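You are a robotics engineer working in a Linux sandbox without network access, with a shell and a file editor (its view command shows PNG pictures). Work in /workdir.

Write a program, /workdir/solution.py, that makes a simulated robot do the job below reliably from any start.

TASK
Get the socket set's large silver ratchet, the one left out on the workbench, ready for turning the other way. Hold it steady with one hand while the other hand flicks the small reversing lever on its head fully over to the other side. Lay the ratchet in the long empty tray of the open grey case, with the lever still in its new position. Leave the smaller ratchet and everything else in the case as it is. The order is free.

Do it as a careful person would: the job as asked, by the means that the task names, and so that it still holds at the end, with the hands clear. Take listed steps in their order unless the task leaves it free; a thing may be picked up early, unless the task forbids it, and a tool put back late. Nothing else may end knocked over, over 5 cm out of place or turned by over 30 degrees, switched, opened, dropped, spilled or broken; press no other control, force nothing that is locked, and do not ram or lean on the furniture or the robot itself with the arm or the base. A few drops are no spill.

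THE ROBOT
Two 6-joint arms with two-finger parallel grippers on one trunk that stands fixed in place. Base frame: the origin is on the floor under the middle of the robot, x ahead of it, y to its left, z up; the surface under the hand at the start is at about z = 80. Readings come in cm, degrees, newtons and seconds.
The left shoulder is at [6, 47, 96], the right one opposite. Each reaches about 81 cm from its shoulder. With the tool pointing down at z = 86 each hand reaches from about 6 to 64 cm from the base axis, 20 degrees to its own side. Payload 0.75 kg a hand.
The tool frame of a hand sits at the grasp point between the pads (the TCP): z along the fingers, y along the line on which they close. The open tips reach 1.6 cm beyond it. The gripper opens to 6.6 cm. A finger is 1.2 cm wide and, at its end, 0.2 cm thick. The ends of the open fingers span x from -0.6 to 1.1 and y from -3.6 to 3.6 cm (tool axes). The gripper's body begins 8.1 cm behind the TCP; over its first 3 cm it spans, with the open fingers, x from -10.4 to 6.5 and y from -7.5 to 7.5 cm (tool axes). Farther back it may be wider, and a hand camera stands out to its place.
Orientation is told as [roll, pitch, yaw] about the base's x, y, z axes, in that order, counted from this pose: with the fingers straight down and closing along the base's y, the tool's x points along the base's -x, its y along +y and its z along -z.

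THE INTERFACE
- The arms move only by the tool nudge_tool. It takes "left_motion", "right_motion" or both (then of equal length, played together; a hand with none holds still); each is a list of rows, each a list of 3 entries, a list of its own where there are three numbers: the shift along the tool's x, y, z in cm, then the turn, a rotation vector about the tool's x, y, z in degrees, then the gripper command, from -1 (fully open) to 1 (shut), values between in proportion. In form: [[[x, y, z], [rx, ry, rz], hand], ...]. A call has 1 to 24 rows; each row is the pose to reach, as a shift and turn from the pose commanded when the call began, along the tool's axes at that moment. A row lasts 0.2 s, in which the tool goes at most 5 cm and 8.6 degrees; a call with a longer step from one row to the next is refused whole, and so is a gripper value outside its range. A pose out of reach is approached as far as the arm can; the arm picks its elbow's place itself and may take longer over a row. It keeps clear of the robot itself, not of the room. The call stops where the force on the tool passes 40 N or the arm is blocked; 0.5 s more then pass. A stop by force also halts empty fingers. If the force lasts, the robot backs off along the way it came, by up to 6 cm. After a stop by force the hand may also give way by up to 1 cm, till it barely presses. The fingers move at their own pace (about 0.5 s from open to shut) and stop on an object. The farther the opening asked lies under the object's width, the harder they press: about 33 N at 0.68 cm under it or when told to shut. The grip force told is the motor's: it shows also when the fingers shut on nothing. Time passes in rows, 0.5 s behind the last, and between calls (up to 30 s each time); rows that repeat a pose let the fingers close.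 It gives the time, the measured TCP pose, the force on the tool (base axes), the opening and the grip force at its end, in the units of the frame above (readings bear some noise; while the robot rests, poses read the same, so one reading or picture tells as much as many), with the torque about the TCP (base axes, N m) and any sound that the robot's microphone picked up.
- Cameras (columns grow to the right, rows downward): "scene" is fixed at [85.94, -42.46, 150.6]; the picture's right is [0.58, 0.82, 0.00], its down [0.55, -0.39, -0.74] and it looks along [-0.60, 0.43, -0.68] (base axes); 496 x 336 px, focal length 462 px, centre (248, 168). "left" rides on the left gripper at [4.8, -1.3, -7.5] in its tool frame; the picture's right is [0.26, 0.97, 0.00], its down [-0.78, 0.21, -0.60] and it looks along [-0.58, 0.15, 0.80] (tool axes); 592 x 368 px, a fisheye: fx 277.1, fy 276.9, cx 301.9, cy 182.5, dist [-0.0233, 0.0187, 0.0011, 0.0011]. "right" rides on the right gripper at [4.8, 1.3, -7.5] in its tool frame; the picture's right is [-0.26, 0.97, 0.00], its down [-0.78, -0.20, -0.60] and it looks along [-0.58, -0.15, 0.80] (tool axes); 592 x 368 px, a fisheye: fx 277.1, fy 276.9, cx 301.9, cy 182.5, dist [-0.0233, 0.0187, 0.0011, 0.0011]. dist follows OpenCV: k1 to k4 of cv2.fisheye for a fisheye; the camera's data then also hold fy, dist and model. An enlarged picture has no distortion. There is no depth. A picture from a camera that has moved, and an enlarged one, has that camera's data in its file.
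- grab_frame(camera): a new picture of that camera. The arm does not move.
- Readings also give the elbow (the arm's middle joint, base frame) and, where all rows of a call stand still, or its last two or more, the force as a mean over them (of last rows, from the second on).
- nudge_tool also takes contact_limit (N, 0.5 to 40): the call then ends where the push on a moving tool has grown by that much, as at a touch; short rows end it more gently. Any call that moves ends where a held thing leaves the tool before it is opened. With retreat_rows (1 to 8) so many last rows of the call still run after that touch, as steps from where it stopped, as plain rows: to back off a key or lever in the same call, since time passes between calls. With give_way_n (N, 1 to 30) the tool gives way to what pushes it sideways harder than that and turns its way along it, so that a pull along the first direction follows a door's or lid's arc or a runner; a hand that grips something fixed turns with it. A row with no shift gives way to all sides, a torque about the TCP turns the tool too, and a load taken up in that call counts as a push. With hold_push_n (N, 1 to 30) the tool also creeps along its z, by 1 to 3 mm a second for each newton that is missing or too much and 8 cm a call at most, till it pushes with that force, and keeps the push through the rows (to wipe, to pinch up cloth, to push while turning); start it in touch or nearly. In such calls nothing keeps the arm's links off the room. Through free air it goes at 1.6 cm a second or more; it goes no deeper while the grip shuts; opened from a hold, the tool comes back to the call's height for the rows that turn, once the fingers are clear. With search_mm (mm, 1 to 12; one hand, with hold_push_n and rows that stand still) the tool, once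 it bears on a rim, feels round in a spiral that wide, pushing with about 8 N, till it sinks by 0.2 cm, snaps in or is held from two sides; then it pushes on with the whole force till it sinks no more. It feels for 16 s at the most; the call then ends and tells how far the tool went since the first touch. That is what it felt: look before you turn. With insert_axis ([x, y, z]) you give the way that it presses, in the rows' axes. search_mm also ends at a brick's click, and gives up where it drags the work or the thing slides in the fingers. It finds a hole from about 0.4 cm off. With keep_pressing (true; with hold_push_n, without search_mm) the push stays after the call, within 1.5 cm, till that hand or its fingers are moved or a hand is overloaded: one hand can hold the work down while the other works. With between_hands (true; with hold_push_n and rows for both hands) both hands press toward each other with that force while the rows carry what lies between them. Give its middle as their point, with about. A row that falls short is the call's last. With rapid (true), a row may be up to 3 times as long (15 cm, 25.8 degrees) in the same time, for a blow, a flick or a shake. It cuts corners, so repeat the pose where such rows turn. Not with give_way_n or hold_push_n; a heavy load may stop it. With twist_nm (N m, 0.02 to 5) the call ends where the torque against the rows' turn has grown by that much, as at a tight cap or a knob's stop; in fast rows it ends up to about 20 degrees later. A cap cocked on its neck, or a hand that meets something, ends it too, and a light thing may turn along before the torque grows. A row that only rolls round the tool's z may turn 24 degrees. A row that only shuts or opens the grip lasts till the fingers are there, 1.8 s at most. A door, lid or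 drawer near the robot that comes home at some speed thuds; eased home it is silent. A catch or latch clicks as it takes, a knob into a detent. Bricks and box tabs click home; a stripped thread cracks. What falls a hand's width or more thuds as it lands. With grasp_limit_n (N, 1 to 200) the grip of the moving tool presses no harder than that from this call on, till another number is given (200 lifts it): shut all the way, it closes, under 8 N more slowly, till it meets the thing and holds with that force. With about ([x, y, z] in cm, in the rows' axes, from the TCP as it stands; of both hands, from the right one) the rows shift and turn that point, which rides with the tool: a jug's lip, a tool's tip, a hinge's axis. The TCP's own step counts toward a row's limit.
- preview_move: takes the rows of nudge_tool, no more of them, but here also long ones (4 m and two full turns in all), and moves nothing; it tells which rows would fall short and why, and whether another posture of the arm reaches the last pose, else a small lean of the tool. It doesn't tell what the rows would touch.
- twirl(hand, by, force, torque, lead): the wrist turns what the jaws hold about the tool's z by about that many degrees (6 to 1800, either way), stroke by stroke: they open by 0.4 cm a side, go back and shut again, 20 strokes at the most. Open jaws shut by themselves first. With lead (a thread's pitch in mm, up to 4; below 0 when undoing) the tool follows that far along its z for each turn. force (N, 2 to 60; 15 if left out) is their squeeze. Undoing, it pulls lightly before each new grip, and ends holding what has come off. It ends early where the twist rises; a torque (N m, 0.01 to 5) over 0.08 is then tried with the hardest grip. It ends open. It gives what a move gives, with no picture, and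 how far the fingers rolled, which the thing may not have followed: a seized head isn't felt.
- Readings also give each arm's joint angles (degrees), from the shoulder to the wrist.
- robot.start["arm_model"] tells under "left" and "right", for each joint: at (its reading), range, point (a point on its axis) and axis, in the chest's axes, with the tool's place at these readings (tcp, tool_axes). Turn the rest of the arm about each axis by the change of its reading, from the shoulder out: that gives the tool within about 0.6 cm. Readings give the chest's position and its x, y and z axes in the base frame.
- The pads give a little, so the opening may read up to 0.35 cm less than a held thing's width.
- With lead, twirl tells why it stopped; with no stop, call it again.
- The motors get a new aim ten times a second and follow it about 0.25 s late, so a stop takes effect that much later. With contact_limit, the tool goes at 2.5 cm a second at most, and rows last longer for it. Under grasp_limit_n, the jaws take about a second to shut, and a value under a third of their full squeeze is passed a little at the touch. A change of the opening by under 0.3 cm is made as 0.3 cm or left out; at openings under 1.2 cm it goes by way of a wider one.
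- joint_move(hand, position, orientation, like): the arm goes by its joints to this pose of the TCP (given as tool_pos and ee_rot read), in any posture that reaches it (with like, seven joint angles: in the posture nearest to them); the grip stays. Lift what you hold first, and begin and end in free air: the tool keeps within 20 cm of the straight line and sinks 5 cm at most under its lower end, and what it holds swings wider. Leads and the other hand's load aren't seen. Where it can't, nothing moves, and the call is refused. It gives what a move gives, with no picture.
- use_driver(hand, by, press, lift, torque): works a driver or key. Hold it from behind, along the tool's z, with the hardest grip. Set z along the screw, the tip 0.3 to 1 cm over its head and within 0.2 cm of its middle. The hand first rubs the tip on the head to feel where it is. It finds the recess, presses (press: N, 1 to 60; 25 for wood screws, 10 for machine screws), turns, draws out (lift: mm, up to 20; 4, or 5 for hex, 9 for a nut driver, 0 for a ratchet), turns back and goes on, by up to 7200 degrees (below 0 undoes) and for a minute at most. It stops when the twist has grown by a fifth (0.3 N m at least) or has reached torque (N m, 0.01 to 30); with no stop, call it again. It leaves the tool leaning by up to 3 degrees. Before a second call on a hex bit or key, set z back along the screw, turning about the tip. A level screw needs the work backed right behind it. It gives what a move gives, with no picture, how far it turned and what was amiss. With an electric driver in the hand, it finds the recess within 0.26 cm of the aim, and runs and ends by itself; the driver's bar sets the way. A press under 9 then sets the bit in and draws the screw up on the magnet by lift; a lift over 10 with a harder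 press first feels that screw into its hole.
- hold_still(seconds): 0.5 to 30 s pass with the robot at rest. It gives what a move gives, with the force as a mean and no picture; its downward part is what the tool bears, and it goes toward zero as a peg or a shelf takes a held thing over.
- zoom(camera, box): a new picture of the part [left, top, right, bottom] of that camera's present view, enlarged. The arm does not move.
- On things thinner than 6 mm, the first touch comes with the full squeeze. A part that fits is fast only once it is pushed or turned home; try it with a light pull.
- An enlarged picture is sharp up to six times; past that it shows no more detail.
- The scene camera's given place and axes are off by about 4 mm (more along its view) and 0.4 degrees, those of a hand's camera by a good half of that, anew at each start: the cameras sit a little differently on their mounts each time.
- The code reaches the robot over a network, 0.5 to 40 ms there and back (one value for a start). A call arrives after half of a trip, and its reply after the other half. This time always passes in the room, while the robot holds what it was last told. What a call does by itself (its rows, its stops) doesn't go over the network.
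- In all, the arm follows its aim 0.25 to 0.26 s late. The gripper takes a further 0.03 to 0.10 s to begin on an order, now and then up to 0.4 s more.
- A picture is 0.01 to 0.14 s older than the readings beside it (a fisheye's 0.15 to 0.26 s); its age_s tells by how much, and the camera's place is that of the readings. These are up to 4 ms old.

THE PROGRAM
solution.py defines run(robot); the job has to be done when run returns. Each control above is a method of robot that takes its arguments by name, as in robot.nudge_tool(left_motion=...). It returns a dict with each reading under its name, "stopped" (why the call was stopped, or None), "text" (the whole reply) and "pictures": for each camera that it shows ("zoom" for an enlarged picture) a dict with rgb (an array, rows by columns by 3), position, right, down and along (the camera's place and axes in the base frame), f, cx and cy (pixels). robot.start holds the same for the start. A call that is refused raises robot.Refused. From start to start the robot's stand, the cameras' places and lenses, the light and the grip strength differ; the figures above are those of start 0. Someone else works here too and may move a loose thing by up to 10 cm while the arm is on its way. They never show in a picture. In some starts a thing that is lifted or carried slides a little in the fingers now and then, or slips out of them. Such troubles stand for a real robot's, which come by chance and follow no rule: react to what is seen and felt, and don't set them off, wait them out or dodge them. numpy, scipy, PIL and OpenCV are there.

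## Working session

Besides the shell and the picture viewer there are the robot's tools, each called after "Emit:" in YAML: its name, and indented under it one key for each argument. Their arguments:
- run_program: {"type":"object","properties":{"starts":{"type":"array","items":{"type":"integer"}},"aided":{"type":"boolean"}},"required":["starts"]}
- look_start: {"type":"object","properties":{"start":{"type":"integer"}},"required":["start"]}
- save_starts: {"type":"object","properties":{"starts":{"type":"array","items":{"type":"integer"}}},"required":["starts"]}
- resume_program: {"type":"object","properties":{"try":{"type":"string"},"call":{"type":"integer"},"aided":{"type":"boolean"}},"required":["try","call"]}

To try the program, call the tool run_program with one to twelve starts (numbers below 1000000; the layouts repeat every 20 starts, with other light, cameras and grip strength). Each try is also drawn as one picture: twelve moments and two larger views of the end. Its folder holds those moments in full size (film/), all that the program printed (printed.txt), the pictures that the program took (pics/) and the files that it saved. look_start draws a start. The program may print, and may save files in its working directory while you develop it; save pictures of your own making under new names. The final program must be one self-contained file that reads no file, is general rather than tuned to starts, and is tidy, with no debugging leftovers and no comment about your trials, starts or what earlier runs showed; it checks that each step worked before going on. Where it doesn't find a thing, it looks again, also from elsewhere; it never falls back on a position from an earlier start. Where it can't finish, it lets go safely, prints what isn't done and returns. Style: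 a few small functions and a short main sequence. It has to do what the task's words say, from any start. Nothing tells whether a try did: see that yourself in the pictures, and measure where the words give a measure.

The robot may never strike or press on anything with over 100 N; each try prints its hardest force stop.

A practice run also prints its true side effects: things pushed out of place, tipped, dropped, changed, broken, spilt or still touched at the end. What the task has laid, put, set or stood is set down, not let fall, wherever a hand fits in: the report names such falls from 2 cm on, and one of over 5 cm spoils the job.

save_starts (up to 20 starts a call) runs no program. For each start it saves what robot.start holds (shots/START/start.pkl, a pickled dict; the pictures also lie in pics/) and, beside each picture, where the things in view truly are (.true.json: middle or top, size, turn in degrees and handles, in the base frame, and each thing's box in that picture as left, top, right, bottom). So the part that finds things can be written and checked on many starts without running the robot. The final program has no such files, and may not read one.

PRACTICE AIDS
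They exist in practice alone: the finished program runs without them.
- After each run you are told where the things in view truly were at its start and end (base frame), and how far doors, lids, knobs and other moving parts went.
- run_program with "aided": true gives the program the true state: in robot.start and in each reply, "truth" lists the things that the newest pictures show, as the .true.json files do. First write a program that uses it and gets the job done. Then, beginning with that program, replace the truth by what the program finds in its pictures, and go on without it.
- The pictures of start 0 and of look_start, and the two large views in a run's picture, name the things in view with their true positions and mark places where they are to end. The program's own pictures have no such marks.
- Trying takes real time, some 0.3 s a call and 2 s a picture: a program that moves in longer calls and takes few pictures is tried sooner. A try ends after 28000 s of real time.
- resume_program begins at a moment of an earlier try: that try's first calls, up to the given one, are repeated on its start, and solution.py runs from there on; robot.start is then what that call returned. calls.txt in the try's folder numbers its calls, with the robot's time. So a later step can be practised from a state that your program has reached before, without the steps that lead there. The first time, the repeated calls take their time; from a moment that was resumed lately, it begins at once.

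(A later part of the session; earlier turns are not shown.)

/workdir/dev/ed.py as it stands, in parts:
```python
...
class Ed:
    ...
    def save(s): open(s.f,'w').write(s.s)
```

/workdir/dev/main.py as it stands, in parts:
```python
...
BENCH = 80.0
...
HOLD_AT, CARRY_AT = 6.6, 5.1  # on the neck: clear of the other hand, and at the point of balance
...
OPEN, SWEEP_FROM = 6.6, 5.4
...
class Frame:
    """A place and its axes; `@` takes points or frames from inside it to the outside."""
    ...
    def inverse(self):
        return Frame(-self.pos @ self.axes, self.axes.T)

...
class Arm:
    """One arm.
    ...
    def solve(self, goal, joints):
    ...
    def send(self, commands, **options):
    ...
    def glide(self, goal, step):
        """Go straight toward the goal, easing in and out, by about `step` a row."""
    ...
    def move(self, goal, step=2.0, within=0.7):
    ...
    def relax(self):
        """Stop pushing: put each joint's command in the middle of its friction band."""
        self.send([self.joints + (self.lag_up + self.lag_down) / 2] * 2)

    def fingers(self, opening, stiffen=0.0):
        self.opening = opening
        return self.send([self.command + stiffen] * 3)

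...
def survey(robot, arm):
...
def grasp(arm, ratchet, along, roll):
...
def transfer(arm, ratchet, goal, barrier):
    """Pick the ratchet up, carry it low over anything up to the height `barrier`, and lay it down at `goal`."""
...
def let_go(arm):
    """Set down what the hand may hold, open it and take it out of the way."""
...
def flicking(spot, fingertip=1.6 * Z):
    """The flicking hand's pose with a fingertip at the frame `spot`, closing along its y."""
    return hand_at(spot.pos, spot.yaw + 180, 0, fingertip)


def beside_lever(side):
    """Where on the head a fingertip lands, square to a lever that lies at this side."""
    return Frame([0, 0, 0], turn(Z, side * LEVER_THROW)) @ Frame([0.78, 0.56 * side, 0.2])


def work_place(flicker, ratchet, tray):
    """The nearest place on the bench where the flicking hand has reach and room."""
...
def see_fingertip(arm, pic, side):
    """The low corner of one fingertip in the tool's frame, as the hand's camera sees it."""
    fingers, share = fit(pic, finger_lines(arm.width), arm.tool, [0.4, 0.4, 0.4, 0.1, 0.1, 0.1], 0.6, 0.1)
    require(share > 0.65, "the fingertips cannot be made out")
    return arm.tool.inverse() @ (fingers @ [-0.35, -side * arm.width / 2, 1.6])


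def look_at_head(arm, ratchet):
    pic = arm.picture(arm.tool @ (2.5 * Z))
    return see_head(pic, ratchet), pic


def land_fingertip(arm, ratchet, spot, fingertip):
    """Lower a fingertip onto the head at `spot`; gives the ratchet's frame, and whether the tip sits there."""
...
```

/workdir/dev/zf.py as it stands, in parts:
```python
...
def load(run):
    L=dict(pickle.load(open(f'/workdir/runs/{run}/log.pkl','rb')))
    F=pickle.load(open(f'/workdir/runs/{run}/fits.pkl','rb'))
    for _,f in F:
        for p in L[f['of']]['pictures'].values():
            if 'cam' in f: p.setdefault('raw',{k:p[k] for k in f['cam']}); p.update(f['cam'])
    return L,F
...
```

```bash
cd /workdir; sed -n 305,316p dev/main.py; grep -nE "left|lever|land|see_head|see_fingertip|!!" runs/014_start13/notes.txt | cut -c1-200 | grep -v "search\|TRUE case" | head -150
```

```text
        start, goal, joints = self.reading, goal @ self.skew.inverse(), self.joints
        swing = rotation_vector(goal.axes @ start.axes.T)
        count = int(max(np.linalg.norm(goal.pos - start.pos) / step, np.linalg.norm(swing) / 4.5)) + 1
        shares = np.arange(1, min(count, 23) + 1) / min(count, 23)
        before, lag, commands = joints, self.command - joints, []
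        for share in (3 - 2 * shares) * shares**2 * min(1, 23 / count):
            ahead = self.solve(Frame(start.pos + share * (goal.pos - start.pos), turn(swing, share) @ start.axes), joints)
            rate, joints = ahead - joints, ahead
            lag = np.where(rate * count > 0.12, np.maximum(lag, 0.8 * self.lag_up), lag)
            lag = np.where(rate * count < -0.12, np.minimum(lag, 0.8 * self.lag_down), lag)
            commands.append(joints + lag)
        reply = self.send(commands + commands[-1:])
1:  2     left at [26.01 26.02 99.99] miss [ 0.01  0.02 -0.01] lag [ 0.02 -0.66  0.36 -0.05 -0.32  0.65] F [11.4, -6.1, 2.4] w 6.61
2:  3     left fingers 6.6 6.61 0.0 [26.02 26.06 99.97] [11.7, -6.9, 1.9]
8:  6 TRUE lever [33.4, -3.3, 82.4] [0.01, -0.06, 1.0] -24.0
44: 30 TRUE lever [33.2, -3.3, 82.4] [-0.02, -0.06, 1.0] -24.0
48: 31     left fingers 5.4 5.39 0.2 [ 25.92  26.15 100.05] [5.1, -1.9, 1.2]
49: 32     left at [32.94 -2.73 88.43] miss [-0.12  0.08 -0.01] lag [ 0.23  0.74 -0.54 -0.31  0.05  0.47] F [-9.6, 16.3, 0.6] w 5.39
54: 33 see_head  
55: 33 lever_angle -24 
57: 33 see_fingertip [0.13 2.79 1.14] 
58: 33 lever_angle -24 
59: 34     left at [35.33 -3.98 86.66] miss [-0.06  0.02 -0.13] lag [-0.04  0.6  -0.47  0.1   0.14  0.04] F [-13.7, 16.5, 2.2] w 5.39
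63: 35 see_head  tip at [-0.08 -0.02  3.01]
64: 36     left at [35.37 -3.91 85.17] miss [ 0.07 -0.04  0.12] lag [-0.07  0.64  0.5   0.41 -0.33 -0.25] F [2.2, -2.6, 5.7] w 5.39
68: 37 see_head  tip at [-0.03  0.16  1.71]
69: 38     left at [35.2  -3.78 84.06] miss [-0.    0.04  0.01] lag [-0.02  0.64  0.53  0.35 -0.5  -0.12] F [1.4, -3.1, 5.4] w 5.39
73: 39 see_head  tip at [-0.1  -0.01  0.39]
74: 40     left at [35.23 -3.76 83.85] miss [ 0.03  0.02 -0.06] lag [ 0.01  0.6   0.47  0.32 -0.38 -0.13] F [2.2, -2.5, 5.8] w 5.39
75: 41     left at [35.21 -3.77 83.71] miss [-0.02 -0.01  0.01] lag [-0.01  0.62  0.46  0.33 -0.39 -0.16] F [1.1, -3.2, 5.9] w 5.39
76: 42     left at [35.22 -3.76 83.59] miss [0.01 0.01 0.03] lag [ 0.05  0.54  0.68  0.3  -0.74 -0.14] F [-1.6, 3.0, 6.3] w 5.42
77: 43     left at [35.23 -3.78 83.58] miss [ 0.01 -0.02  0.14] lag [ 0.05  0.7   0.63  0.26 -0.7  -0.16] F [-1.2, 0.5, 6.3] w 5.42
78: 44     left at [35.23 -3.81 83.59] miss [ 0.   -0.03  0.16] lag [ 0.04  0.85  0.65  0.23 -0.76 -0.3 ] F [-2.7, 4.2, 8.5] w 5.42
79: 45     left at [35.26 -3.86 83.58] miss [ 0.03 -0.05  0.14] lag [ 0.03  0.96  0.68  0.23 -0.71 -0.46] F [0.6, 1.2, 9.1] w 5.42
80: 45 touch left True [35.26 -3.86 83.58] lowest 82.97
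84: 46 see_head  tip at [-0.02  0.03 -0.19]
85: 46 land_fingertip <[33.1  -3.15 82.68] yaw -81.1 n [ 0.01 -0.06]> True 
86: 47     left fingers 4.62 4.64 1.0 [35.21 -3.94 83.57] [4.0, -2.5, 10.6]
87: 48     left fingers 4.22 4.29 1.7 [35.18 -3.98 83.55] [4.0, -5.3, 10.7]
88: 49     left fingers 3.82 3.83 1.2 [35.06 -4.   83.54] [-7.4, 8.3, 8.4]
89: 50     left fingers 3.42 3.51 2.8 [34.96 -4.   83.58] [-6.2, 2.6, 9.8]
90: 51     left fingers 3.02 3.1 2.3 [34.87 -4.02 83.58] [-8.3, 4.5, 9.3]
91: 52     left fingers 2.62 2.7 3.1 [34.77 -4.02 83.58] [-15.5, 12.3, 7.7]
92: 53     left fingers 2.22 2.32 4.4 [34.76 -4.03 83.59] [-12.6, 6.9, 10.5]
93: 54     left fingers 1.82 1.94 4.4 [34.78 -4.04 83.6 ] [-12.2, 5.1, 10.3]
94: 55     left fingers 1.42 1.59 4.6 [34.79 -4.05 83.61] [-18.7, 10.7, 9.7]
95: 56     left fingers 1.02 1.19 6.4 [34.92 -4.07 83.63] [-11.6, 2.7, 10.5]
96: 57     left fingers 0.62 0.72 7.0 [34.96 -4.1  83.64] [-10.9, -1.7, 10.9]
97: 59     left fingers 1.61 1.65 1.4 [34.77 -4.18 83.62] [2.2, -3.0, 4.3]
98: 60     left at [34.69 -3.88 85.1 ] miss [-0.08  0.3  -1.52] lag [-0.08 -2.02 -0.27  0.19 -0.06  0.18] F [-0.6, -0.4, -8.8] w 1.62
99: 61     left at [34.83 -4.09 86.43] miss [ 0.06  0.09 -0.19] lag [-0.04 -2.09  0.23  0.45 -0.17 -0.23] F [6.7, -8.2, -7.6] w 1.62
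100: 62     left fingers 5.4 5.42 0.2 [34.82 -4.09 86.48] [6.0, -8.3, -7.2]
102: 63 TRUE lever [33.5, -3.4, 82.4] [0.0, -0.06, 1.0] -23.3
107: 63 see_head  tip at [ 0.04 -0.83  2.75]
108: 63 lever_angle -24 
109: 64     left at [35.55 -4.13 86.72] miss [-0.05 -0.03  0.  ] lag [-0.14  0.51 -0.17  0.29 -0.09 -0.19] F [-14.9, 17.4, 1.5] w 5.42
110: 65 TRUE lever [33.5, -3.4, 82.4] [0.0, -0.06, 1.0] -23.4
115: 65 see_head  tip at [-0.06 -0.06  3.04]
116: 66     left at [35.67 -4.09 85.43] miss [ 0.11 -0.05  0.34] lag [-0.12  0.69  0.53  0.58 -0.41 -0.58] F [2.3, -2.4, 5.2] w 5.42
117: 67 TRUE lever [33.4, -3.4, 82.4] [0.0, -0.06, 1.0] -23.4
121: 67 see_head  tip at [-0.06  0.21  1.9 ]
122: 68     left at [35.51 -3.98 84.04] miss [ 0.07  0.01 -0.08] lag [-0.01  0.43  0.87  0.5  -0.73 -0.44] F [1.7, -1.9, 5.2] w 5.42
124: 69 TRUE lever [33.4, -3.4, 82.4] [0.0, -0.06, 1.0] -23.5
128: 69 see_head  tip at [-0.1   0.07  0.3 ]
129: 70     left at [35.51 -3.98 83.96] miss [0.   0.   0.07] lag [ 0.02  0.51  0.82  0.39 -0.74 -0.36] F [1.5, -2.8, 5.8] w 5.42
130: 71     left at [35.53 -3.99 83.79] miss [ 0.02 -0.01 -0.02] lag [ 0.01  0.51  0.78  0.41 -0.6  -0.37] F [2.3, -2.1, 5.0] w 5.42
131: 72     left at [35.5  -3.95 83.66] miss [-0.03  0.04  0.02] lag [ 0.01  0.63  0.6   0.39 -0.55 -0.32] F [1.2, -2.8, 5.4] w 5.42
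132: 73     left at [35.53 -3.99 83.58] miss [ 0.03 -0.04  0.07] lag [ 0.01  0.59  0.81  0.46 -0.73 -0.47] F [-4.2, 6.2, 6.2] w 5.42
133: 74     left at [35.54 -4.01 83.57] miss [ 0.01 -0.02  0.14] lag [ 0.05  0.74  0.75  0.26 -0.71 -0.44] F [0.8, 1.3, 7.2] w 5.42
134: 75     left at [35.56 -4.04 83.57] miss [ 0.02 -0.03  0.15] lag [ 0.07  0.82  0.87  0.22 -0.86 -0.47] F [-0.9, 2.3, 9.8] w 5.42
135: 76     left at [35.62 -4.1  83.59] miss [ 0.06 -0.06  0.17] lag [ 0.09  1.06  0.65 -0.   -0.46 -0.42] F [3.8, -3.0, 10.6] w 5.45
136: 76 touch left True [35.62 -4.1  83.59] lowest 83.05
137: 77 TRUE lever [33.4, -3.4, 82.4] [0.0, -0.05, 1.0] -23.7
140: 77 see_head  tip at [ 0.03  0.25 -0.17]
141: 77 land_fingertip <[33.27 -3.27 82.67] yaw -81.6 n [ 0.01 -0.06]> True 
142: 78     left fingers 4.65 4.7 1.7 [35.55 -4.19 83.56] [-5.9, 7.5, 9.1]
143: 79     left fingers 4.25 4.35 1.8 [35.44 -4.18 83.57] [-2.1, 3.1, 9.6]
144: 80     left fingers 3.85 3.92 3.0 [35.3  -4.2  83.55] [-0.5, -1.6, 10.6]
145: 81     left fingers 3.45 3.51 3.5 [35.23 -4.23 83.58] [0.3, -2.5, 13.5]
146: 82     left fingers 3.05 3.16 5.0 [35.19 -4.25 83.57] [-0.2, -1.7, 12.6]
147: 83     left fingers 2.65 2.81 4.9 [35.16 -4.27 83.58] [-4.9, 0.2, 12.8]
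148: 84     left fingers 2.25 2.38 5.5 [35.11 -4.28 83.61] [-5.6, -0.3, 13.0]
149: 85     left fingers 1.85 2.03 5.9 [35.11 -4.29 83.61] [-11.2, 4.2, 10.8]
150: 86     left fingers 1.45 1.62 5.9 [35.13 -4.29 83.63] [-20.6, 14.6, 10.7]
151: 87     left fingers 1.05 1.19 6.5 [35.18 -4.3  83.63] [-23.5, 17.0, 9.4]
152: 88     left fingers 0.65 0.81 6.6 [35.2  -4.3  83.63] [-17.2, 7.7, 11.5]
153: 90     left fingers 1.7 1.74 1.5 [34.95 -4.37 83.63] [5.8, -7.5, 0.5]
154: 91     left at [34.99 -4.26 86.06] miss [ 0.04  0.11 -0.57] lag [-0.01 -2.23 -0.25 -0.21  0.04  0.56] F [-1.3, -0.3, -8.9] w 1.68
155: 92     left fingers 5.4 5.39 0.0 [35.09 -4.24 86.31] [8.4, -9.6, -6.4]
157: 93 TRUE lever [33.5, -3.4, 82.4] [0.0, -0.06, 1.0] -23.2
162: 93 see_head  tip at [ 0.14 -0.47  2.58]
163: 93 lever_angle -24 
164: 94     left at [35.56 -4.02 86.69] miss [ 0.    0.01 -0.05] lag [-0.12 -1.99 -0.26 -0.08  0.08  0.48] F [7.3, -9.7, -6.3] w 5.39
166: 95 TRUE lever [33.4, -3.4, 82.4] [0.0, -0.06, 1.0] -23.3
171: 95 see_head  tip at [-0.19 -0.01  3.  ]
172: 96     left at [35.62 -3.85 85.2 ] miss [0.13 0.17 0.12] lag [-0.04  0.86 -0.    0.26  0.23  0.24] F [0.9, -3.1, 5.1] w 5.39
174: 97 TRUE lever [33.4, -3.4, 82.4] [0.0, -0.06, 1.0] -23.4
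178: 97 see_head  tip at [-0.32  0.16  1.64]
179: 98     left at [35.28 -3.91 83.96] miss [-0.1   0.11 -0.16] lag [ 0.15  0.88 -0.5   0.33  0.23 -0.02] F [-6.9, 8.6, 3.6] w 5.39
181: 99 TRUE lever [33.4, -3.4, 82.4] [0.01, -0.06, 1.0] -23.4
185: 99 see_head  tip at [-0.17 -0.11  0.27]
186:100     left at [35.28 -3.97 83.86] miss [ 0.   -0.06  0.05] lag [ 0.13  0.85 -0.37  0.25  0.14 -0.03] F [-4.8, 7.2, 4.4] w 5.39
187:101     left at [35.29 -4.   83.7 ] miss [ 0.01 -0.03 -0.01] lag [ 0.15  0.8  -0.33  0.12  0.17  0.07] F [-3.2, 5.7, 4.8] w 5.39
188:102     left at [35.29 -4.01 83.57] miss [ 0.   -0.01  0.02] lag [ 0.14  0.8  -0.3   0.14  0.14  0.04] F [-4.8, 6.5, 5.5] w 5.39
189:103     left at [35.3  -4.04 83.57] miss [ 0.01 -0.03  0.15] lag [ 0.13  0.88 -0.13  0.24 -0.06 -0.13] F [-4.7, 5.9, 5.3] w 5.39
190:104     left at [35.33 -4.1  83.58] miss [ 0.03 -0.06  0.16] lag [ 0.14  1.02 -0.13  0.12  0.03 -0.02] F [-2.4, 3.5, 7.8] w 5.39
191:105     left at [35.35 -4.14 83.57] miss [ 0.02 -0.04  0.14] lag [ 0.14  1.11 -0.04  0.09 -0.04 -0.16] F [-0.3, 3.1, 8.0] w 5.39
192:105 touch left True [35.35 -4.14 83.57] lowest 82.99
193:106 TRUE lever [33.4, -3.4, 82.4] [0.01, -0.06, 1.0] -23.6
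196:106 see_head  tip at [ 0.11  0.01 -0.22]
197:106 land_fingertip <[33.23 -3.29 82.71] yaw -80.0 n [ 0.01 -0.05]> True 
198:107     left fingers 4.59 4.64 1.2 [35.27 -4.19 83.57] [-0.4, 2.5, 7.5]
199:108     left fingers 4.19 4.26 0.1 [35.2  -4.23 83.56] [-3.8, 4.0, 7.1]
200:109     left fingers 3.79 3.8 1.8 [35.14 -4.21 83.58] [-11.9, 14.1, 6.5]
201:110     left fingers 3.39 3.48 2.7 [35.02 -4.25 83.58] [-10.2, 10.9, 8.2]
202:111     left fingers 2.99 3.1 3.3 [34.98 -4.28 83.59] [-14.5, 15.2, 8.9]
203:112     left fingers 2.59 2.7 4.2 [35.05 -4.37 83.58] [-1.3, -0.6, 10.7]
204:113     left fingers 2.19 2.35 4.1 [35.01 -4.39 83.58] [-5.0, 1.0, 11.2]
205:114     left fingers 1.79 1.88 4.6 [34.98 -4.39 83.61] [-8.4, 3.7, 8.6]
206:115     left fingers 1.39 1.54 5.2 [34.95 -4.39 83.61] [-1.1, -7.5, 11.5]
207:116     left fingers 0.99 1.19 5.4 [34.91 -4.41 83.62] [-8.8, -1.2, 10.2]
208:117 !! None [('heard', 'click')]
209:117     left fingers 0.59 0.7 3.7 [35.26 -4.34 83.63] [-4.6, -5.5, 9.5]
210:119     left fingers 1.61 1.62 0.1 [35.01 -4.34 83.58] [-2.7, 0.1, -2.1]
211:120     left at [35.09 -4.05 85.98] miss [ 0.08  0.29 -0.6 ] lag [-0.05 -1.92 -0.6   0.25  0.23  0.18] F [-0.8, -1.0, -9.5] w 1.62
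212:121     left fingers 5.4 5.42 0.2 [35.23 -4.03 86.19] [-0.8, 0.5, -6.0]
214:122 TRUE lever [33.5, -3.4, 82.4] [0.01, -0.06, 1.0] 24.0
218:122 see_head  tip at [-0.05 -0.39  2.48]
219:122 lever_angle 24 
220:123     left at [35.11 -3.94 91.87] miss [-0.12  0.09 -0.13] lag [ 0.19 -1.84 -0.83 -0.19  0.17  0.61] F [0.4, -0.4, -8.2] w 5.42
221:124     left at [ 26.04  26.12 100.64] miss [0.04 0.12 0.64] lag [ 0.28 -0.7   0.12 -0.33 -0.    0.66] F [9.3, -6.9, -0.6] w 5.42
228:129 reverse_lever <[33.19 -3.6  82.06] yaw -80.3 n [ 0.01 -0.05]> 
231:131 TRUE lever [33.4, -3.4, 82.4] [0.0, -0.06, 1.0] 24.0
262:154 TRUE lever [33.1, -3.5, 82.4] [-0.04, -0.07, 1.0] 24.0
269:157 TRUE lever [32.7, -3.5, 88.5] [-0.03, -0.07, 1.0] 24.0
277:162 TRUE lever [56.6, -4.4, 88.1] [-0.04, -0.05, 1.0] 24.0
300:181 TRUE lever [56.6, -4.1, 83.1] [-0.01, -0.06, 1.0] 24.0
310:182 see_head  tip at [-16.09 -41.63  14.71]
311:182 lever_angle 24 
312:183     left at [ 25.96  26.16 100.1 ] miss [-0.04  0.16  0.1 ] lag [ 0.7   1.06 -0.04 -0.55 -0.27  1.12] F [-0.4, 1.5, 6.7] w 5.42
313:184     left fingers 6.6 6.61 0.1 [ 25.93  26.17 100.07] [-1.6, 2.1, -2.9]
```

```bash
cd /workdir; ls runs/010_start9 runs/013_start9; for v in v1 v2 v3; do echo == $v; grep -nA8 "^def beside_lever\|^def flicking\|^def sweep" dev/main_$v.py; done; for r in runs/010_start*; do echo $r $(grep -c "land_fingertip" $r/notes.txt); grep -B3 -A1 "click" $r/notes.txt | cut -c1-120; done
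```

```text
runs/010_start9:
calls.txt
film
film.png
fits.pkl
log.pkl
notes.txt
pics
printed.txt
solution.py

runs/013_start9:
calls.txt
film
film.png
pics
printed.txt
solution.py
== v1
420:def flicking(ratchet, spot, fingertip):
421-    return hand_at(ratchet @ spot, fingertip, ratchet.yaw + 180, FLICK_LEAN)
422-
423-
424-def bring_within_reach(holder, flicker, ratchet, tray, roll):
425-    """Set the held ratchet down, without letting go, where the other hand has reach and room for the lever."""
426-    x, y, _ = tray.inverse() @ (ratchet @ MIDDLE)
427-    for shift in range(0, 40, 2):
428-        goal = lying(tray @ [x - shift, min(y, CASE_FRONT - 10), MIDDLE_HEIGHT - RIM_HEIGHT], tray.yaw + 10)
--
460:def sweep_lever(arm, ratchet, fingertip, side):
461-    """Set a fingertip on the head at the lever's `side`, and close the gripper until the lever clicks over."""
462-    spot = np.array([0.8, 0.9 * side, 0])
463-    for height in (3.0, 1.3, 0.4):
464-        arm.move(flicking(ratchet, spot, fingertip) + height * Z, 0.6)
465-        ratchet, _ = see_head(arm, ratchet)
466-    arm.touch_down(flicking(ratchet, spot, fingertip).pos[2] - 0.2)
467-    ratchet, _ = see_head(arm, ratchet)
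468-    miss = ratchet.inverse() @ (arm.tool @ fingertip) - spot
== v2
476:def flicking(ratchet, spot, fingertip):
477-    return hand_at(ratchet @ spot, fingertip, ratchet.yaw + 180, FLICK_LEAN)
478-
479-
480-def work_place(flicker, ratchet, tray):
481-    """The nearest place on the bench where the flicking hand has reach and room."""
482-    x, y, _ = tray.inverse() @ (ratchet @ MIDDLE)
483-    for shift in range(0, 40, 2):
484-        place = lying(tray @ [x - shift, min(y, CASE_FRONT - 10), MIDDLE_HEIGHT - RIM_HEIGHT], tray.yaw + 10)
--
511:def sweep_lever(arm, ratchet, fingertip, side):
512-    """Set a fingertip on the head at the lever's `side`, and close the gripper until the lever clicks over."""
513-    spot = np.array([0.8, 0.9 * side, 0])
514-    for height in (3.0, 1.3, 0.4):
515-        arm.glide(flicking(ratchet, spot, fingertip) + height * Z, 0.6)
516-        ratchet, _ = see_head(arm, ratchet)
517-    arm.touch_down(flicking(ratchet, spot, fingertip).pos[2] - 0.2)
518-    ratchet, _ = see_head(arm, ratchet)
519-    miss = ratchet.inverse() @ (arm.tool @ fingertip) - spot
== v3
512:def flicking(spot, fingertip=1.6 * Z):
513-    """The flicking hand's pose with a fingertip at the frame `spot`, closing along its y."""
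514-    return hand_at(spot.pos, spot.yaw + 180, 0, fingertip)
515-
516-
517:def beside_lever(side):
518-    """Where on the head a fingertip lands, square to a lever that lies at this side."""
519-    return Frame([0, 0, 0], turn(Z, side * LEVER_THROW)) @ Frame([0.8, 0.6 * side, 0])
520-
521-
522-def work_place(flicker, ratchet, tray):
523-    """The nearest place on the bench where the flicking hand has reach and room."""
524-    x, y, _ = tray.inverse() @ (ratchet @ MIDDLE)
525-    for shift in range(0, 40, 2):
--
558:def sweep_lever(arm, ratchet, spot, fingertip):
559-    """Set a fingertip on the head at `spot`, and close the gripper until the lever clicks over."""
560-    for height in (3.0, 1.4, 0.6):
561-        arm.glide(flicking(ratchet @ spot, fingertip) + height * Z, 0.6)
562-        ratchet = see_head(arm.picture(arm.tool @ (2.5 * Z)), ratchet)
563-    landed = arm.touch_down(flicking(ratchet @ spot, fingertip).pos[2] - 0.5, 0.25)
564-    ratchet = see_head(arm.picture(arm.tool @ (2.5 * Z)), ratchet)
565-    miss = (ratchet @ spot).inverse() @ (arm.tool @ fingertip)
566-    if landed and (np.abs(miss) < [0.35, 0.45, 0.45]).all():
runs/010_start0 0
 47     left fingers 2.22 2.34 3.5 [34.23 -9.21 83.11] [-14.4, 10.9, 8.4]
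 48     left fingers 1.82 1.95 4.8 [34.21 -9.22 83.12] [-5.1, -4.1, 11.0]
 49     left fingers 1.42 1.6 8.2 [34.28 -9.26 83.16] [-16.7, 10.5, 10.4]
 50 !! stopped in row 2 (left hand): the held thing left the tool; the commanded pose is now the measured one [('heard',
 50     left fingers 1.02 1.09 0.2 [34.63 -9.28 83.27] [6.8, -10.8, 0.3]
runs/010_start4 0
 50     left fingers 2.63 2.77 3.4 [40.11 -3.98 83.58] [-14.7, 10.8, 9.7]
 51     left fingers 2.23 2.38 3.6 [40.13 -4.01 83.59] [-12.3, 8.1, 8.6]
 52     left fingers 1.83 1.9 4.3 [40.16 -4.05 83.59] [-10.4, 4.0, 10.6]
 53 !! None [('heard', 'click')]
 53     left fingers 1.43 1.48 2.9 [40.39 -4.   83.62] [-15.2, 8.3, 7.6]
runs/010_start5 0
 49     left fingers 2.63 2.7 3.7 [34.93 -9.44 85.29] [1.5, -6.3, 13.0]
 50     left fingers 2.23 2.3 3.6 [34.91 -9.46 85.28] [-0.7, -5.2, 10.1]
 51     left fingers 1.83 1.86 1.7 [35.11 -9.52 85.31] [-0.8, -7.5, 9.1]
 52 !! None [('heard', 'click')]
 52     left fingers 1.43 1.48 2.0 [35.2  -9.47 85.3 ] [-10.8, 4.1, 6.2]
runs/010_start7 0
 50     left fingers 2.23 2.32 3.4 [39.72  0.83 83.52] [1.0, -2.8, 9.6]
 51     left fingers 1.83 1.92 3.0 [39.67  0.81 83.53] [-5.1, -0.2, 9.0]
 52     left fingers 1.43 1.5 3.2 [39.62  0.82 83.52] [0.3, -7.7, 9.6]
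 53 !! None [('heard', 'click')]
 53     left fingers 1.03 1.04 0.9 [39.79  0.91 83.55] [-3.7, -3.6, 7.8]
runs/010_start8 0
 53     left fingers 1.83 2.01 4.1 [34.75 -3.32 83.73] [-3.1, -7.1, 7.8]
 54     left fingers 1.43 1.56 3.7 [34.75 -3.32 83.73] [-3.5, -6.1, 7.6]
 55     left fingers 1.03 1.22 3.8 [34.8  -3.28 83.75] [-13.0, 4.6, 5.5]
 56 !! None [('heard', 'click')]
 56     left fingers 0.63 0.72 2.6 [35.13 -3.14 83.75] [-8.8, -1.0, 6.1]
runs/010_start9 0
166     left fingers 2.21 2.34 2.3 [40.03 -4.27 85.56] [-3.8, -2.0, 9.6]
167     left fingers 1.81 1.92 2.7 [40.04 -4.27 85.55] [-12.1, 5.6, 7.3]
168     left fingers 1.41 1.54 2.4 [40.15 -4.28 85.55] [-6.0, -2.4, 7.2]
169 !! None [('heard', 'click')]
169     left fingers 1.01 1.09 2.7 [40.13 -4.25 85.54] [-2.7, -7.4, 7.5]
```

```bash
cd /workdir; for r in runs/014_start*; do echo $r $(grep -c "land_fingertip" $r/notes.txt); grep -B1 -A1 "click" $r/notes.txt | cut -c1-120; grep -B1 "land_fingertip" $r/notes.txt | grep "tip at" | cut -c1-120; done; python3 - <<'E'
import json,glob
t=json.load(open(glob.glob('/workdir/shots/13/pics/*scene*.true.json')[0]))
for x in (t if isinstance(t,list) else t.get('things',t)):
    if 'lever' in x['name'] or 'large' in x['name']: print(x)
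E
```

```text
runs/014_start10 4
141     left fingers 1.02 1.08 3.6 [39.98  0.58 83.81] [-6.2, -3.2, 8.1]
142 !! None [('heard', 'click')]
142     left fingers 0.62 0.7 3.3 [40.21  0.71 83.78] [-12.7, 0.6, 6.1]
 43 see_head  tip at [ 0.01 -0.02 -0.06]
 72 see_head  tip at [-0.14 -0.01 -0.09]
101 see_head  tip at [-0.07  0.18 -0.09]
131 see_head  tip at [ 0.05 -0.04 -0.03]
runs/014_start11 1
 49     left fingers 2.6 2.66 2.0 [35.01 -4.34 84.  ] [1.8, -6.1, 8.0]
 50 !! None [('heard', 'click')]
 50     left fingers 2.2 2.2 1.4 [35.18 -4.24 84.02] [-6.9, 1.6, 6.8]
 43 see_head  tip at [0.01 0.08 0.  ]
runs/014_start12 2
 52     left fingers 1.0 0.96 1.6 [40.07 -4.06 83.63] [-0.9, -6.9, 9.1]
 53 !! None [('heard', 'click')]
 53     left fingers 0.6 0.74 3.4 [40.15 -3.99 83.61] [4.7, -17.3, 9.7]
--
 71     left fingers 4.17 4.18 0.0 [40.6  -3.91 83.71] [-7.9, 8.2, 3.2]
 72 !! None [('heard', 'click')]
 72     left fingers 3.77 3.77 0.2 [40.55 -3.89 83.66] [-8.9, 10.1, 1.8]
 42 see_head  tip at [0.03 0.06 0.02]
 69 see_head  tip at [-0.07  0.14  0.21]
runs/014_start13 3
116     left fingers 0.99 1.19 5.4 [34.91 -4.41 83.62] [-8.8, -1.2, 10.2]
117 !! None [('heard', 'click')]
117     left fingers 0.59 0.7 3.7 [35.26 -4.34 83.63] [-4.6, -5.5, 9.5]
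 46 see_head  tip at [-0.02  0.03 -0.19]
 77 see_head  tip at [ 0.03  0.25 -0.17]
106 see_head  tip at [ 0.11  0.01 -0.22]
runs/014_start14 3
116     left fingers 1.4 1.5 2.2 [40.16 -4.17 83.6 ] [-18.2, 12.0, 4.7]
117 !! None [('heard', 'click')]
117     left fingers 1.0 1.02 1.5 [40.46 -4.   83.58] [-16.9, 9.7, 3.8]
 48 see_head  tip at [-0.11  0.01 -0.16]
 76 see_head  tip at [ 0.17 -0.09 -0.12]
107 see_head  tip at [ 0.16 -0.01 -0.12]
runs/014_start21 1
101     left fingers 1.84 1.91 0.8 [45.39 -2.6  84.41] [-20.3, 16.0, 3.2]
102 !! None [('heard', 'click')]
102     left fingers 1.44 1.46 0.9 [45.49 -2.48 84.41] [-21.1, 17.3, 2.7]
 93 see_head  tip at [ 0.12  0.02 -0.02]
runs/014_start22 2
 77     left fingers 3.4 3.44 0.8 [40.16  0.81 83.39] [-4.0, 2.1, 5.2]
 78 !! None [('heard', 'click')]
 78     left fingers 3.0 3.06 0.7 [40.1   0.78 83.35] [2.2, -3.8, 7.1]
 42 see_head  tip at [-0.03 -0.07 -0.06]
 73 see_head  tip at [ 0.13  0.11 -0.05]
runs/014_start26 4
191     left fingers 2.64 2.83 3.2 [46.08 -2.22 82.39] [2.9, -4.0, 7.9]
192 !! None [('heard', 'click')]
192     left fingers 2.24 2.32 2.1 [46.33 -2.15 82.38] [-25.2, 18.4, 3.1]
103 see_head  tip at [-0.14  0.06 -0.03]
130 see_head  tip at [-0.26  0.23  0.03]
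156 see_head  tip at [-0.27  0.13  0.07]
185 see_head  tip at [ 0.05  0.05 -0.3 ]
runs/014_start3 1
 54     left fingers 1.81 1.9 4.1 [35.5  -3.79 83.37] [-4.5, -4.3, 8.6]
 55 !! None [('heard', 'click')]
 55     left fingers 1.41 1.51 4.0 [35.62 -3.76 83.38] [-5.2, -2.8, 8.9]
 46 see_head  tip at [-0.11  0.17 -0.12]
runs/014_start7 1
 53     left fingers 1.42 1.58 4.2 [39.85  0.78 83.54] [-4.5, -1.8, 9.2]
 54 !! None [('heard', 'click')]
 54     left fingers 1.02 1.04 3.5 [40.07  0.72 83.55] [-2.5, -4.8, 8.2]
 44 see_head  tip at [-0.1   0.08 -0.17]
{'name': 'large ratchet', 'centre': [34.5, -9.4, 81.3], 'size': [20.4, 3.5, 1.6], 'yaw': -80.0, 'tilt': 3, 'foot_top_z': [80.0, 82.7], 'box': [191, 192, 261, 224]}
{'name': 'large ratchet reversing lever', 'centre': [33.3, -3.5, 82.5], 'handles': [[33.2, -3.9, 82.6]], 'moves': 'turns', 'axis': [0.01, -0.06, 1.0], 'pivot': [33.4, -3.3, 82.4], 'now': -24.0, 'shut_open': [-24.0, 24.0]}
{'name': 'large ratchet release button', 'centre': [33.0, -1.1, 82.6], 'moves': 'slides', 'axis': [-0.01, 0.06, -1.0], 'now': -0.0, 'shut_open': [0.0, 0.2]}
```

```bash
cd /workdir; tail -60 runs/013_start9/solution.py; cat runs/013_start9/printed.txt | cut -c1-200| head -60; sed -n 558,590p dev/main_v3.py
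```

```text
    return held


def is_over(angle, side):
    return -side * angle >= LEVER_THROW - 6


# ---------------------------------------------------------------- the job

def lay_in_tray(arm, ratchet, tray, lever):
    tray = see_tray(arm, tray)
    goal = lying(tray @ [TRAY_SHIFT, 0, MIDDLE_HEIGHT - TRAY_DEPTH], tray.yaw)
    ratchet = look_down(arm, ratchet, least_roll(arm, ratchet, goal))
    ratchet = transfer(arm, ratchet, goal, tray.pos[2])
    ends = tray.inverse() @ (ratchet @ [(-3.9, 0, 0), (16.4, 0, 0)])
    require((np.abs(ends[:, :2]) < [19, 4.5]).all() and (ends[:, 2] < 0.5).all(), "the ratchet is not in the tray")
    pic = arm.picture(ratchet.pos, 60)
    lever["over"] = is_over(lever_angle(pic, see_head(pic, ratchet)), lever["found at"])
    require(lever["over"], "the lever has not stayed over")


def do_job(robot, holder, flicker, lever):
    tray, ratchet = survey(robot, holder)
    if not lever.get("over"):
        place = work_place(flicker, ratchet, tray)
        if np.linalg.norm(place.pos - ratchet.pos) > 3 or abs(place.yaw - ratchet.yaw) > 12:
            ratchet = transfer(holder, ratchet, place, BENCH if ratchet.pos[2] < BENCH + 2.8 else tray.pos[2])
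        ratchet = reverse_lever(holder, flicker, ratchet, lever)
    lay_in_tray(holder, ratchet, tray, lever)


def run(robot):
    holder, flicker, lever = Arm(robot, "right"), Arm(robot, "left"), {}
    for _ in range(ATTEMPTS):
        try:
            let_go(flicker)
            let_go(holder)
            do_job(robot, holder, flicker, lever)
            print("Done: the lever is reversed and the ratchet lies in the tray.")
            break
        except (Trouble, robot.Refused) as trouble:
            print("A step failed:", trouble)
    else:
        print("Not done:", "laying the ratchet in the tray." if lever.get("over") else "the lever and the tray.")
    for arm in (flicker, holder):
        with suppress(robot.Refused):
            let_go(arm)
def run(robot):
    np.set_printoptions(precision=2,suppress=True,linewidth=200)
    st=robot.hold_still(seconds=0.5)
    def tool(r): return Frame(r['left_tool_pos'],Rotation.from_euler('xyz',r['left_ee_rot'],degrees=True).as_matrix()@turn(Y,180))
    T=tool(st); guess=Frame(T@[-0.2,2.78,1.73]+[0.8,0.8,-0.5],turn(Z,-80)@turn(Y,SLOPE))
    for k in range(7):
        pic=robot.zoom(camera='left',box=[190,60,450,320])
        tr={t['name']:t for t in pic.get('truth') or []}
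        pic=pic['pictures']['zoom']
        guess=see_head(pic,guess)
        print(k,T.pos,st['left_wrist_force'],st['left_joint angles'],'tip',(guess@beside_lever(-1)).inverse()@(T@[-0.2,2.78,1.73]),'head',guess.pos,tr.get('large ratchet reversing lever',{}).get('axis'))
        d=T.axes.T@(-0.15*Z)
        st=robot.nudge_tool(left_motion=[[d.tolist(),[0,0,0],1-2*5.4/6.6]]*2); T=tool(st)
0 [40.51 -4.02 85.67] [3.0, -1.0, 7.6] [48.2, 48.9, 0.0, 57.2, 29.1, 59.1, 112.0] tip [0.26 0.11 0.55] head [38.38 -3.08 83.56] [-0.06, -0.07, 1.0]
1 [40.5  -4.03 85.66] [-11.4, 10.8, 7.3] [48.1, 48.9, 0.0, 57.2, 29.3, 59.1, 111.5] tip [0.28 0.12 0.5 ] head [38.35 -3.05 83.59] [-0.06, -0.07, 1.0]
2 [40.51 -4.04 85.66] [-8.7, 10.5, 9.5] [48.1, 49.0, 0.0, 57.2, 29.4, 59.1, 111.3] tip [0.28 0.12 0.53] head [38.37 -3.07 83.57] [-0.06, -0.07, 1.0]
3 [40.52 -4.05 85.65] [-8.9, 10.0, 9.8] [48.1, 49.0, 0.0, 57.2, 29.4, 59.1, 111.3] tip [0.3  0.12 0.52] head [38.39 -3.07 83.57] [-0.06, -0.07, 1.0]
4 [40.56 -4.15 85.65] [0.7, 0.9, 12.6] [48.1, 49.0, 0.0, 57.2, 29.6, 58.8, 111.1] tip [0.38 0.18 0.52] head [38.37 -3.07 83.56] [-0.06, -0.07, 1.0]
5 [40.6  -4.16 85.63] [10.6, -9.8, 15.4] [48.0, 49.0, 0.0, 57.3, 30.0, 58.7, 111.0] tip [0.4  0.2  0.51] head [38.41 -3.08 83.57] [-0.06, -0.07, 1.0]
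6 [40.6  -4.16 85.63] [4.5, -4.1, 16.2] [48.0, 49.0, 0.0, 57.3, 30.0, 58.6, 110.9] tip [0.4  0.21 0.53] head [38.41 -3.07 83.55] [-0.06, -0.07, 1.0]
def sweep_lever(arm, ratchet, spot, fingertip):
    """Set a fingertip on the head at `spot`, and close the gripper until the lever clicks over."""
    for height in (3.0, 1.4, 0.6):
        arm.glide(flicking(ratchet @ spot, fingertip) + height * Z, 0.6)
        ratchet = see_head(arm.picture(arm.tool @ (2.5 * Z)), ratchet)
    landed = arm.touch_down(flicking(ratchet @ spot, fingertip).pos[2] - 0.5, 0.25)
    ratchet = see_head(arm.picture(arm.tool @ (2.5 * Z)), ratchet)
    miss = (ratchet @ spot).inverse() @ (arm.tool @ fingertip)
    if landed and (np.abs(miss) < [0.35, 0.45, 0.45]).all():
        rest = arm.joints
        for opening in np.arange(arm.width - 0.8, 0.3, -0.4):
            reply = arm.fingers(opening, stiffen=0.6 * (rest - arm.joints))
            if "click" in str(reply.get("heard")) or arm.squeeze > 12:
                break
        arm.relax()
        arm.fingers(arm.width + 1.0)
    arm.move(arm.tool + 3 * Z, 1.0, within=1.0)
    return ratchet


def reverse_lever(holder, flicker, ratchet, lever):
    held = grasp(holder, ratchet, HOLD_AT, 0)
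    ratchet, pic, angle = look_at_lever(flicker, held)
    side = lever.setdefault("found at", np.sign(angle))
    for _ in range(5):
        if not is_over(angle, side):
            require(holder.holds(), "the ratchet is not in the hand")
            ratchet = sweep_lever(flicker, ratchet, beside_lever(side), see_fingertip(flicker, pic, side))
            ratchet, pic, angle = look_at_lever(flicker, ratchet)
    require(is_over(angle, side), "the lever did not go over")
    lever["over"] = True
    flicker.park()
    release(holder)
```

```bash
cd /workdir/dev; cat > exp1.py <<'E'

import pickle
np.set_printoptions(precision=2, suppress=True, linewidth=200)
TR = {}
class _L:
    def __init__(self, robot): self._robot, self.start, self.Refused = robot, robot.start, robot.Refused
    def __getattr__(self, name):
        def call(**kw):
            r = getattr(self._robot, name)(**kw)
            if name != "nudge_tool":
                for t in r.get("truth") or []: TR[t["name"]] = t
            TR["last"] = r
            return r
        return call
def lev():
    t = TR["large ratchet reversing lever"]; return t["now"], t["axis"][:2]

def sweep_exp(arm, ratchet, spot, fingertip, variant):
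    if "relax" in variant: arm.relax()
    if "lift" in variant: arm.glide(arm.tool + 0.05 * Z, 1.0)
    rest = arm.joints
    start = arm.reading
    way = (ratchet @ spot).axes[:, 1] * -np.sign(spot.pos[1])
    base, out = arm.command, []
    for k in range(14):
        opening = max(2.2, SWEEP_FROM - 0.8 - 0.4 * k)
        shift = 0.1 * k if k <= 6 else 0.6 + 0.3 * (k - 6)
        aim = arm.solve(start + shift * way, rest)
        arm.opening = opening
        reply = arm.send([arm.command + (aim - prev if k else 0) + 0.6 * (aim - arm.joints) * 1.0] * 3) if "int" in variant else arm.send([base + (aim - rest) + 1.0 * (aim - arm.joints)] * 3)
        prev = aim
        click = "click" in str(reply.get("heard"))
        if "pics" in variant:
            r2, _ = look_at_head(arm, ratchet)
            tipnow = fingertip * [1, 0, 1] + Y * np.sign(fingertip[1]) * (abs(fingertip[1]) - (SWEEP_FROM - arm.width) / 2)
            print("   ", k, "w", arm.width, "sq", arm.squeeze, "moved", (arm.reading.pos - start.pos) @ (ratchet @ spot).axes, "tip", (r2 @ spot).inverse() @ (arm.tool @ tipnow), "F", reply["left_wrist_force"], lev(), click)
        out.append(arm.squeeze)
        if click or arm.squeeze > 12: break
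    arm.relax()
    arm.fingers(arm.width + 1.0)
    return k, click, out

def run(robot):
    robot = _L(robot)
    holder, flicker, lever = Arm(robot, "right"), Arm(robot, "left"), {}
    let_go(flicker); let_go(holder)
    tray, ratchet = survey(robot, holder)
    place = work_place(flicker, ratchet, tray)
    if np.linalg.norm(place.pos - ratchet.pos) > 3 or abs(place.yaw - ratchet.yaw) > 12:
        ratchet = transfer(holder, ratchet, place, BENCH)
    held = grasp(holder, ratchet, HOLD_AT, 0)
    flicker.fingers(SWEEP_FROM)
    flicker.move(flicking(held) + 5 * Z)
    ratchet, pic = look_at_head(flicker, held)
    tips = {s: see_fingertip(flicker, pic, s) for s in (-1, 1)}
    for variant in VARIANTS:
        side = np.sign(lev()[0])
        spot = beside_lever(side)
        if "yaw0" in variant: spot = Frame([0.7, 0.95 * side, 0.2])
        for _ in range(2):
            ratchet, landed = land_fingertip(flicker, ratchet, spot, tips[side])
            if landed: break
            flicker.move(flicker.tool + 3 * Z, 1.0, within=1.0)
        print(variant, "side", side, "landed", landed, (ratchet @ spot).inverse() @ (flicker.tool @ tips[side]), lev())
        res = sweep_exp(flicker, ratchet, spot, tips[side], variant)
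        flicker.move(flicker.tool + 3 * Z, 1.0, within=1.0)
        flicker.fingers(SWEEP_FROM)
        ratchet, pic = look_at_head(flicker, ratchet)
        print("  ->", res, lev())
VARIANTS = ["pics", "relax pics", "relax pics", "relax lift pics"]
E
cat main.py exp1.py > ../solution.py
```

```text
(no output)
```

Emit:
run_program:
  starts: [13]
  aided: true

```text
start 13: the program crashed; ended at 72 s after 67 calls; force stops 0; side effects: big ratchet is still touched; big ratchet lever is still touched; picture: runs/015_start13/film.png
truly, at the start (base frame, cm): large ratchet middle [34.5, -9.4, 81.3], turned -80.0 degrees; large ratchet reversing lever middle [33.3, -3.5, 82.5], turned to -24.0 degrees (shut -24.0, open 24.0); case parts tray top [56.9, -5.0, 80.8], turned -90.0 degrees; large ratchet release button middle [33.0, -1.1, 82.6], slid to -0.0 (shut 0.0, open 0.2); quarter drive socket middle [51.4, 17.0, 82.6], turned 98.0 degrees; quarter drive socket middle [52.8, 17.0, 82.6], turned -9.0 degrees; quarter drive socket middle [54.2, 17.0, 82.6], turned 36.0 degrees; quarter drive socket middle [51.4, -26.8, 82.6], turned -21.0 degrees; quarter drive socket middle [55.7, 17.0, 82.6], turned -105.0 degrees; quarter drive socket middle [52.9, -26.8, 82.6], turned -173.0 degrees; quarter drive socket middle [57.3, 17.0, 82.6], turned 90.0 degrees; quarter drive socket middle [54.4, -26.8, 82.6], turned 159.0 degrees; flange nut middle [56.0, 23.2, 82.3], turned -90.0 degrees; wide stud washer middle [56.0, 23.2, 81.9], turned -90.0 degrees; quarter drive socket middle [55.9, -26.8, 82.6], turned -12.0 degrees; quarter drive socket middle [59.1, 17.0, 82.6], turned 88.0 degrees
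truly, at the end (base frame, cm): large ratchet middle [35.5, -10.2, 81.3], turned -83.0 degrees; large ratchet reversing lever middle [34.9, -4.2, 82.5], turned to 24.0 degrees (shut -24.0, open 24.0); case parts tray top [56.9, -5.0, 80.8], turned -90.0 degrees; large ratchet release button middle [34.5, -1.9, 82.6], slid to -0.0 (shut 0.0, open 0.2); quarter drive socket middle [55.9, -26.8, 82.6], turned -12.0 degrees; quarter drive socket middle [51.4, 17.0, 82.6], turned 98.0 degrees; quarter drive socket middle [57.5, -26.8, 82.6], turned 81.0 degrees; quarter drive socket middle [52.8, 17.0, 82.6], turned -9.0 degrees; quarter drive socket middle [54.2, 17.0, 82.6], turned 36.0 degrees; quarter drive socket middle [59.2, -26.8, 82.6], turned 153.0 degrees; socket set case middle [62.7, -5.0, 81.9], turned -90.0 degrees; quarter drive socket middle [55.7, 17.0, 82.6], turned -105.0 degrees; quarter drive socket middle [61.0, -26.8, 82.6], turned 87.0 degrees; quarter drive socket middle [57.3, 17.0, 82.6], turned 90.0 degrees; small ratchet middle [65.2, 5.2, 83.0], turned -90.0 degrees; quarter drive socket middle [62.9, -26.8, 82.6], turned -115.0 degrees
truly, parts that move: large ratchet reversing lever turns from -24 (shut) to 24 (open) degrees: -24 at the start, -24 to 24 on the way, 24 at the end; large ratchet release button slides from 0 (shut) to 2 (open) mm: -0 at the start, -0 to -0 on the way, -0 at the end
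pics side -1.0 landed True [-0.04  0.08 -0.24] (-24.0, [-0.07, -0.07])
    0 w 4.67 sq 1.5 moved [ 0.14  0.01 -0.01] tip [ 0.09  0.4  -0.06] F [2.2, -2.3, 11.0] (-24.0, [-0.07, -0.07]) False
    1 w 4.18 sq 0.0 moved [ 0.17 -0.13  0.01] tip [0.13 0.51 0.04] F [-11.5, 11.6, 7.3] (-23.6, [-0.07, -0.07]) False
    2 w 3.86 sq 2.2 moved [ 0.22 -0.17 -0.  ] tip [0.15 0.58 0.08] F [-11.8, 13.2, 10.9] (-22.0, [-0.07, -0.07]) False
    3 w 3.48 sq 3.8 moved [ 0.26 -0.15  0.01] tip [0.13 0.58 0.1 ] F [-13.3, 12.6, 11.8] (-22.0, [-0.06, -0.07]) False
    4 w 3.1 sq 3.9 moved [ 0.32 -0.04  0.05] tip [0.15 0.6  0.13] F [-17.9, 17.2, 11.0] (-21.8, [-0.06, -0.07]) False
    5 w 2.73 sq 4.8 moved [ 0.35 -0.04  0.04] tip [0.18 0.58 0.09] F [-16.1, 14.4, 10.8] (-21.2, [-0.06, -0.07]) False
    6 w 2.41 sq 5.6 moved [ 0.38 -0.01  0.03] tip [0.27 0.64 0.48] F [-19.9, 19.2, 11.1] (-20.9, [-0.06, -0.07]) False
    7 w 2.44 sq 6.2 moved [0.47 0.3  0.05] tip [0.3  0.7  0.51] F [-22.9, 21.8, 12.8] (-20.7, [-0.05, -0.06]) False
    8 w 2.44 sq 6.1 moved [0.52 0.53 0.05] tip [0.18 0.61 0.12] F [-20.9, 18.1, 13.2] (-20.1, [-0.04, -0.06]) False
    9 w 2.46 sq 7.1 moved [0.57 0.77 0.07] tip [0.18 0.64 0.15] F [-22.8, 19.9, 13.2] (-18.2, [-0.03, -0.06]) False
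Traceback (most recent call last):
  File "solution.py", line 714, in run
    res = sweep_exp(flicker, ratchet, spot, tips[side], variant)
  File "solution.py", line 683, in sweep_exp
    r2, _ = look_at_head(arm, ratchet)
            ~~~~~~~~~~~~^^^^^^^^^^^^^^
  File "solution.py", line 554, in look_at_head
    return see_head(pic, ratchet), pic
           ~~~~~~~~^^^^^^^^^^^^^^
  File "solution.py", line 541, in see_head
    require(score > 0.3 and share > 0.85, "the ratchet's head cannot be made out")
    ~~~~~~~^^^^^^^^^^^^^^^^^^^^^^^^^^^^^^^^^^^^^^^^^^^^^^^^^^^^^^^^^^^^^^^^^^^^^^^
  File "solution.py", line 42, in require
    raise Trouble(trouble)
<run_path>.Trouble: the ratchet's head cannot be made out
```

```bash
cd /workdir; ls runs/015_start13/pics | tail -30; tail -30 runs/015_start13/calls.txt | cut -c1-150; python3 - <<'E'
import glob
from PIL import Image
fs=sorted(glob.glob('runs/015_start13/pics/*zoom*.png'))
print(len(fs), Image.open(fs[-1]).size)
sel=[fs[i] for i in (-13,-12,-11,-9,-7,-4,-2,-1)]
W=480
m=Image.new('RGB',(W*4,W*2))
for i,f in enumerate(sel):
    im=Image.open(f); w=im.size[0]
    m.paste(im.crop((w*0.1,w*0.1,w*0.9,w*0.9)).resize((W,W)),(i%4*W,i//4*W))
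m.save('pics/m.png')
E
```

```text
040_zoom.json
040_zoom.png
042_zoom.json
042_zoom.png
045_zoom.json
045_zoom.png
054_zoom.json
054_zoom.png
056_zoom.json
056_zoom.png
058_zoom.json
058_zoom.png
061_zoom.json
061_zoom.png
063_zoom.json
063_zoom.png
065_zoom.json
065_zoom.png
067_zoom.json
067_zoom.png
070_zoom.json
070_zoom.png
072_zoom.json
072_zoom.png
074_zoom.json
074_zoom.png
076_zoom.json
076_zoom.png
079_zoom.json
079_zoom.png
38 51.3 s nudge_tool
39 52.2 s nudge_tool
40 53.1 s nudge_tool
41 54.0 s nudge_tool
42 55.0 s nudge_tool
43 55.9 s nudge_tool
44 56.8 s nudge_tool
45 56.8 s zoom
46 58.4 s nudge_tool
47 58.4 s zoom
48 59.8 s nudge_tool
49 59.8 s zoom
50 61.1 s nudge_tool
51 61.1 s zoom
52 62.5 s nudge_tool
53 62.5 s zoom
54 63.9 s nudge_tool
55 63.9 s zoom
56 65.3 s nudge_tool
57 65.3 s zoom
58 66.7 s nudge_tool
59 66.7 s zoom
60 68.0 s nudge_tool
61 68.1 s zoom
62 69.5 s nudge_tool
63 69.5 s zoom
64 70.9 s nudge_tool
65 70.9 s zoom
66 72.3 s nudge_tool
67 72.3 s zoom
16 (592, 592)
```

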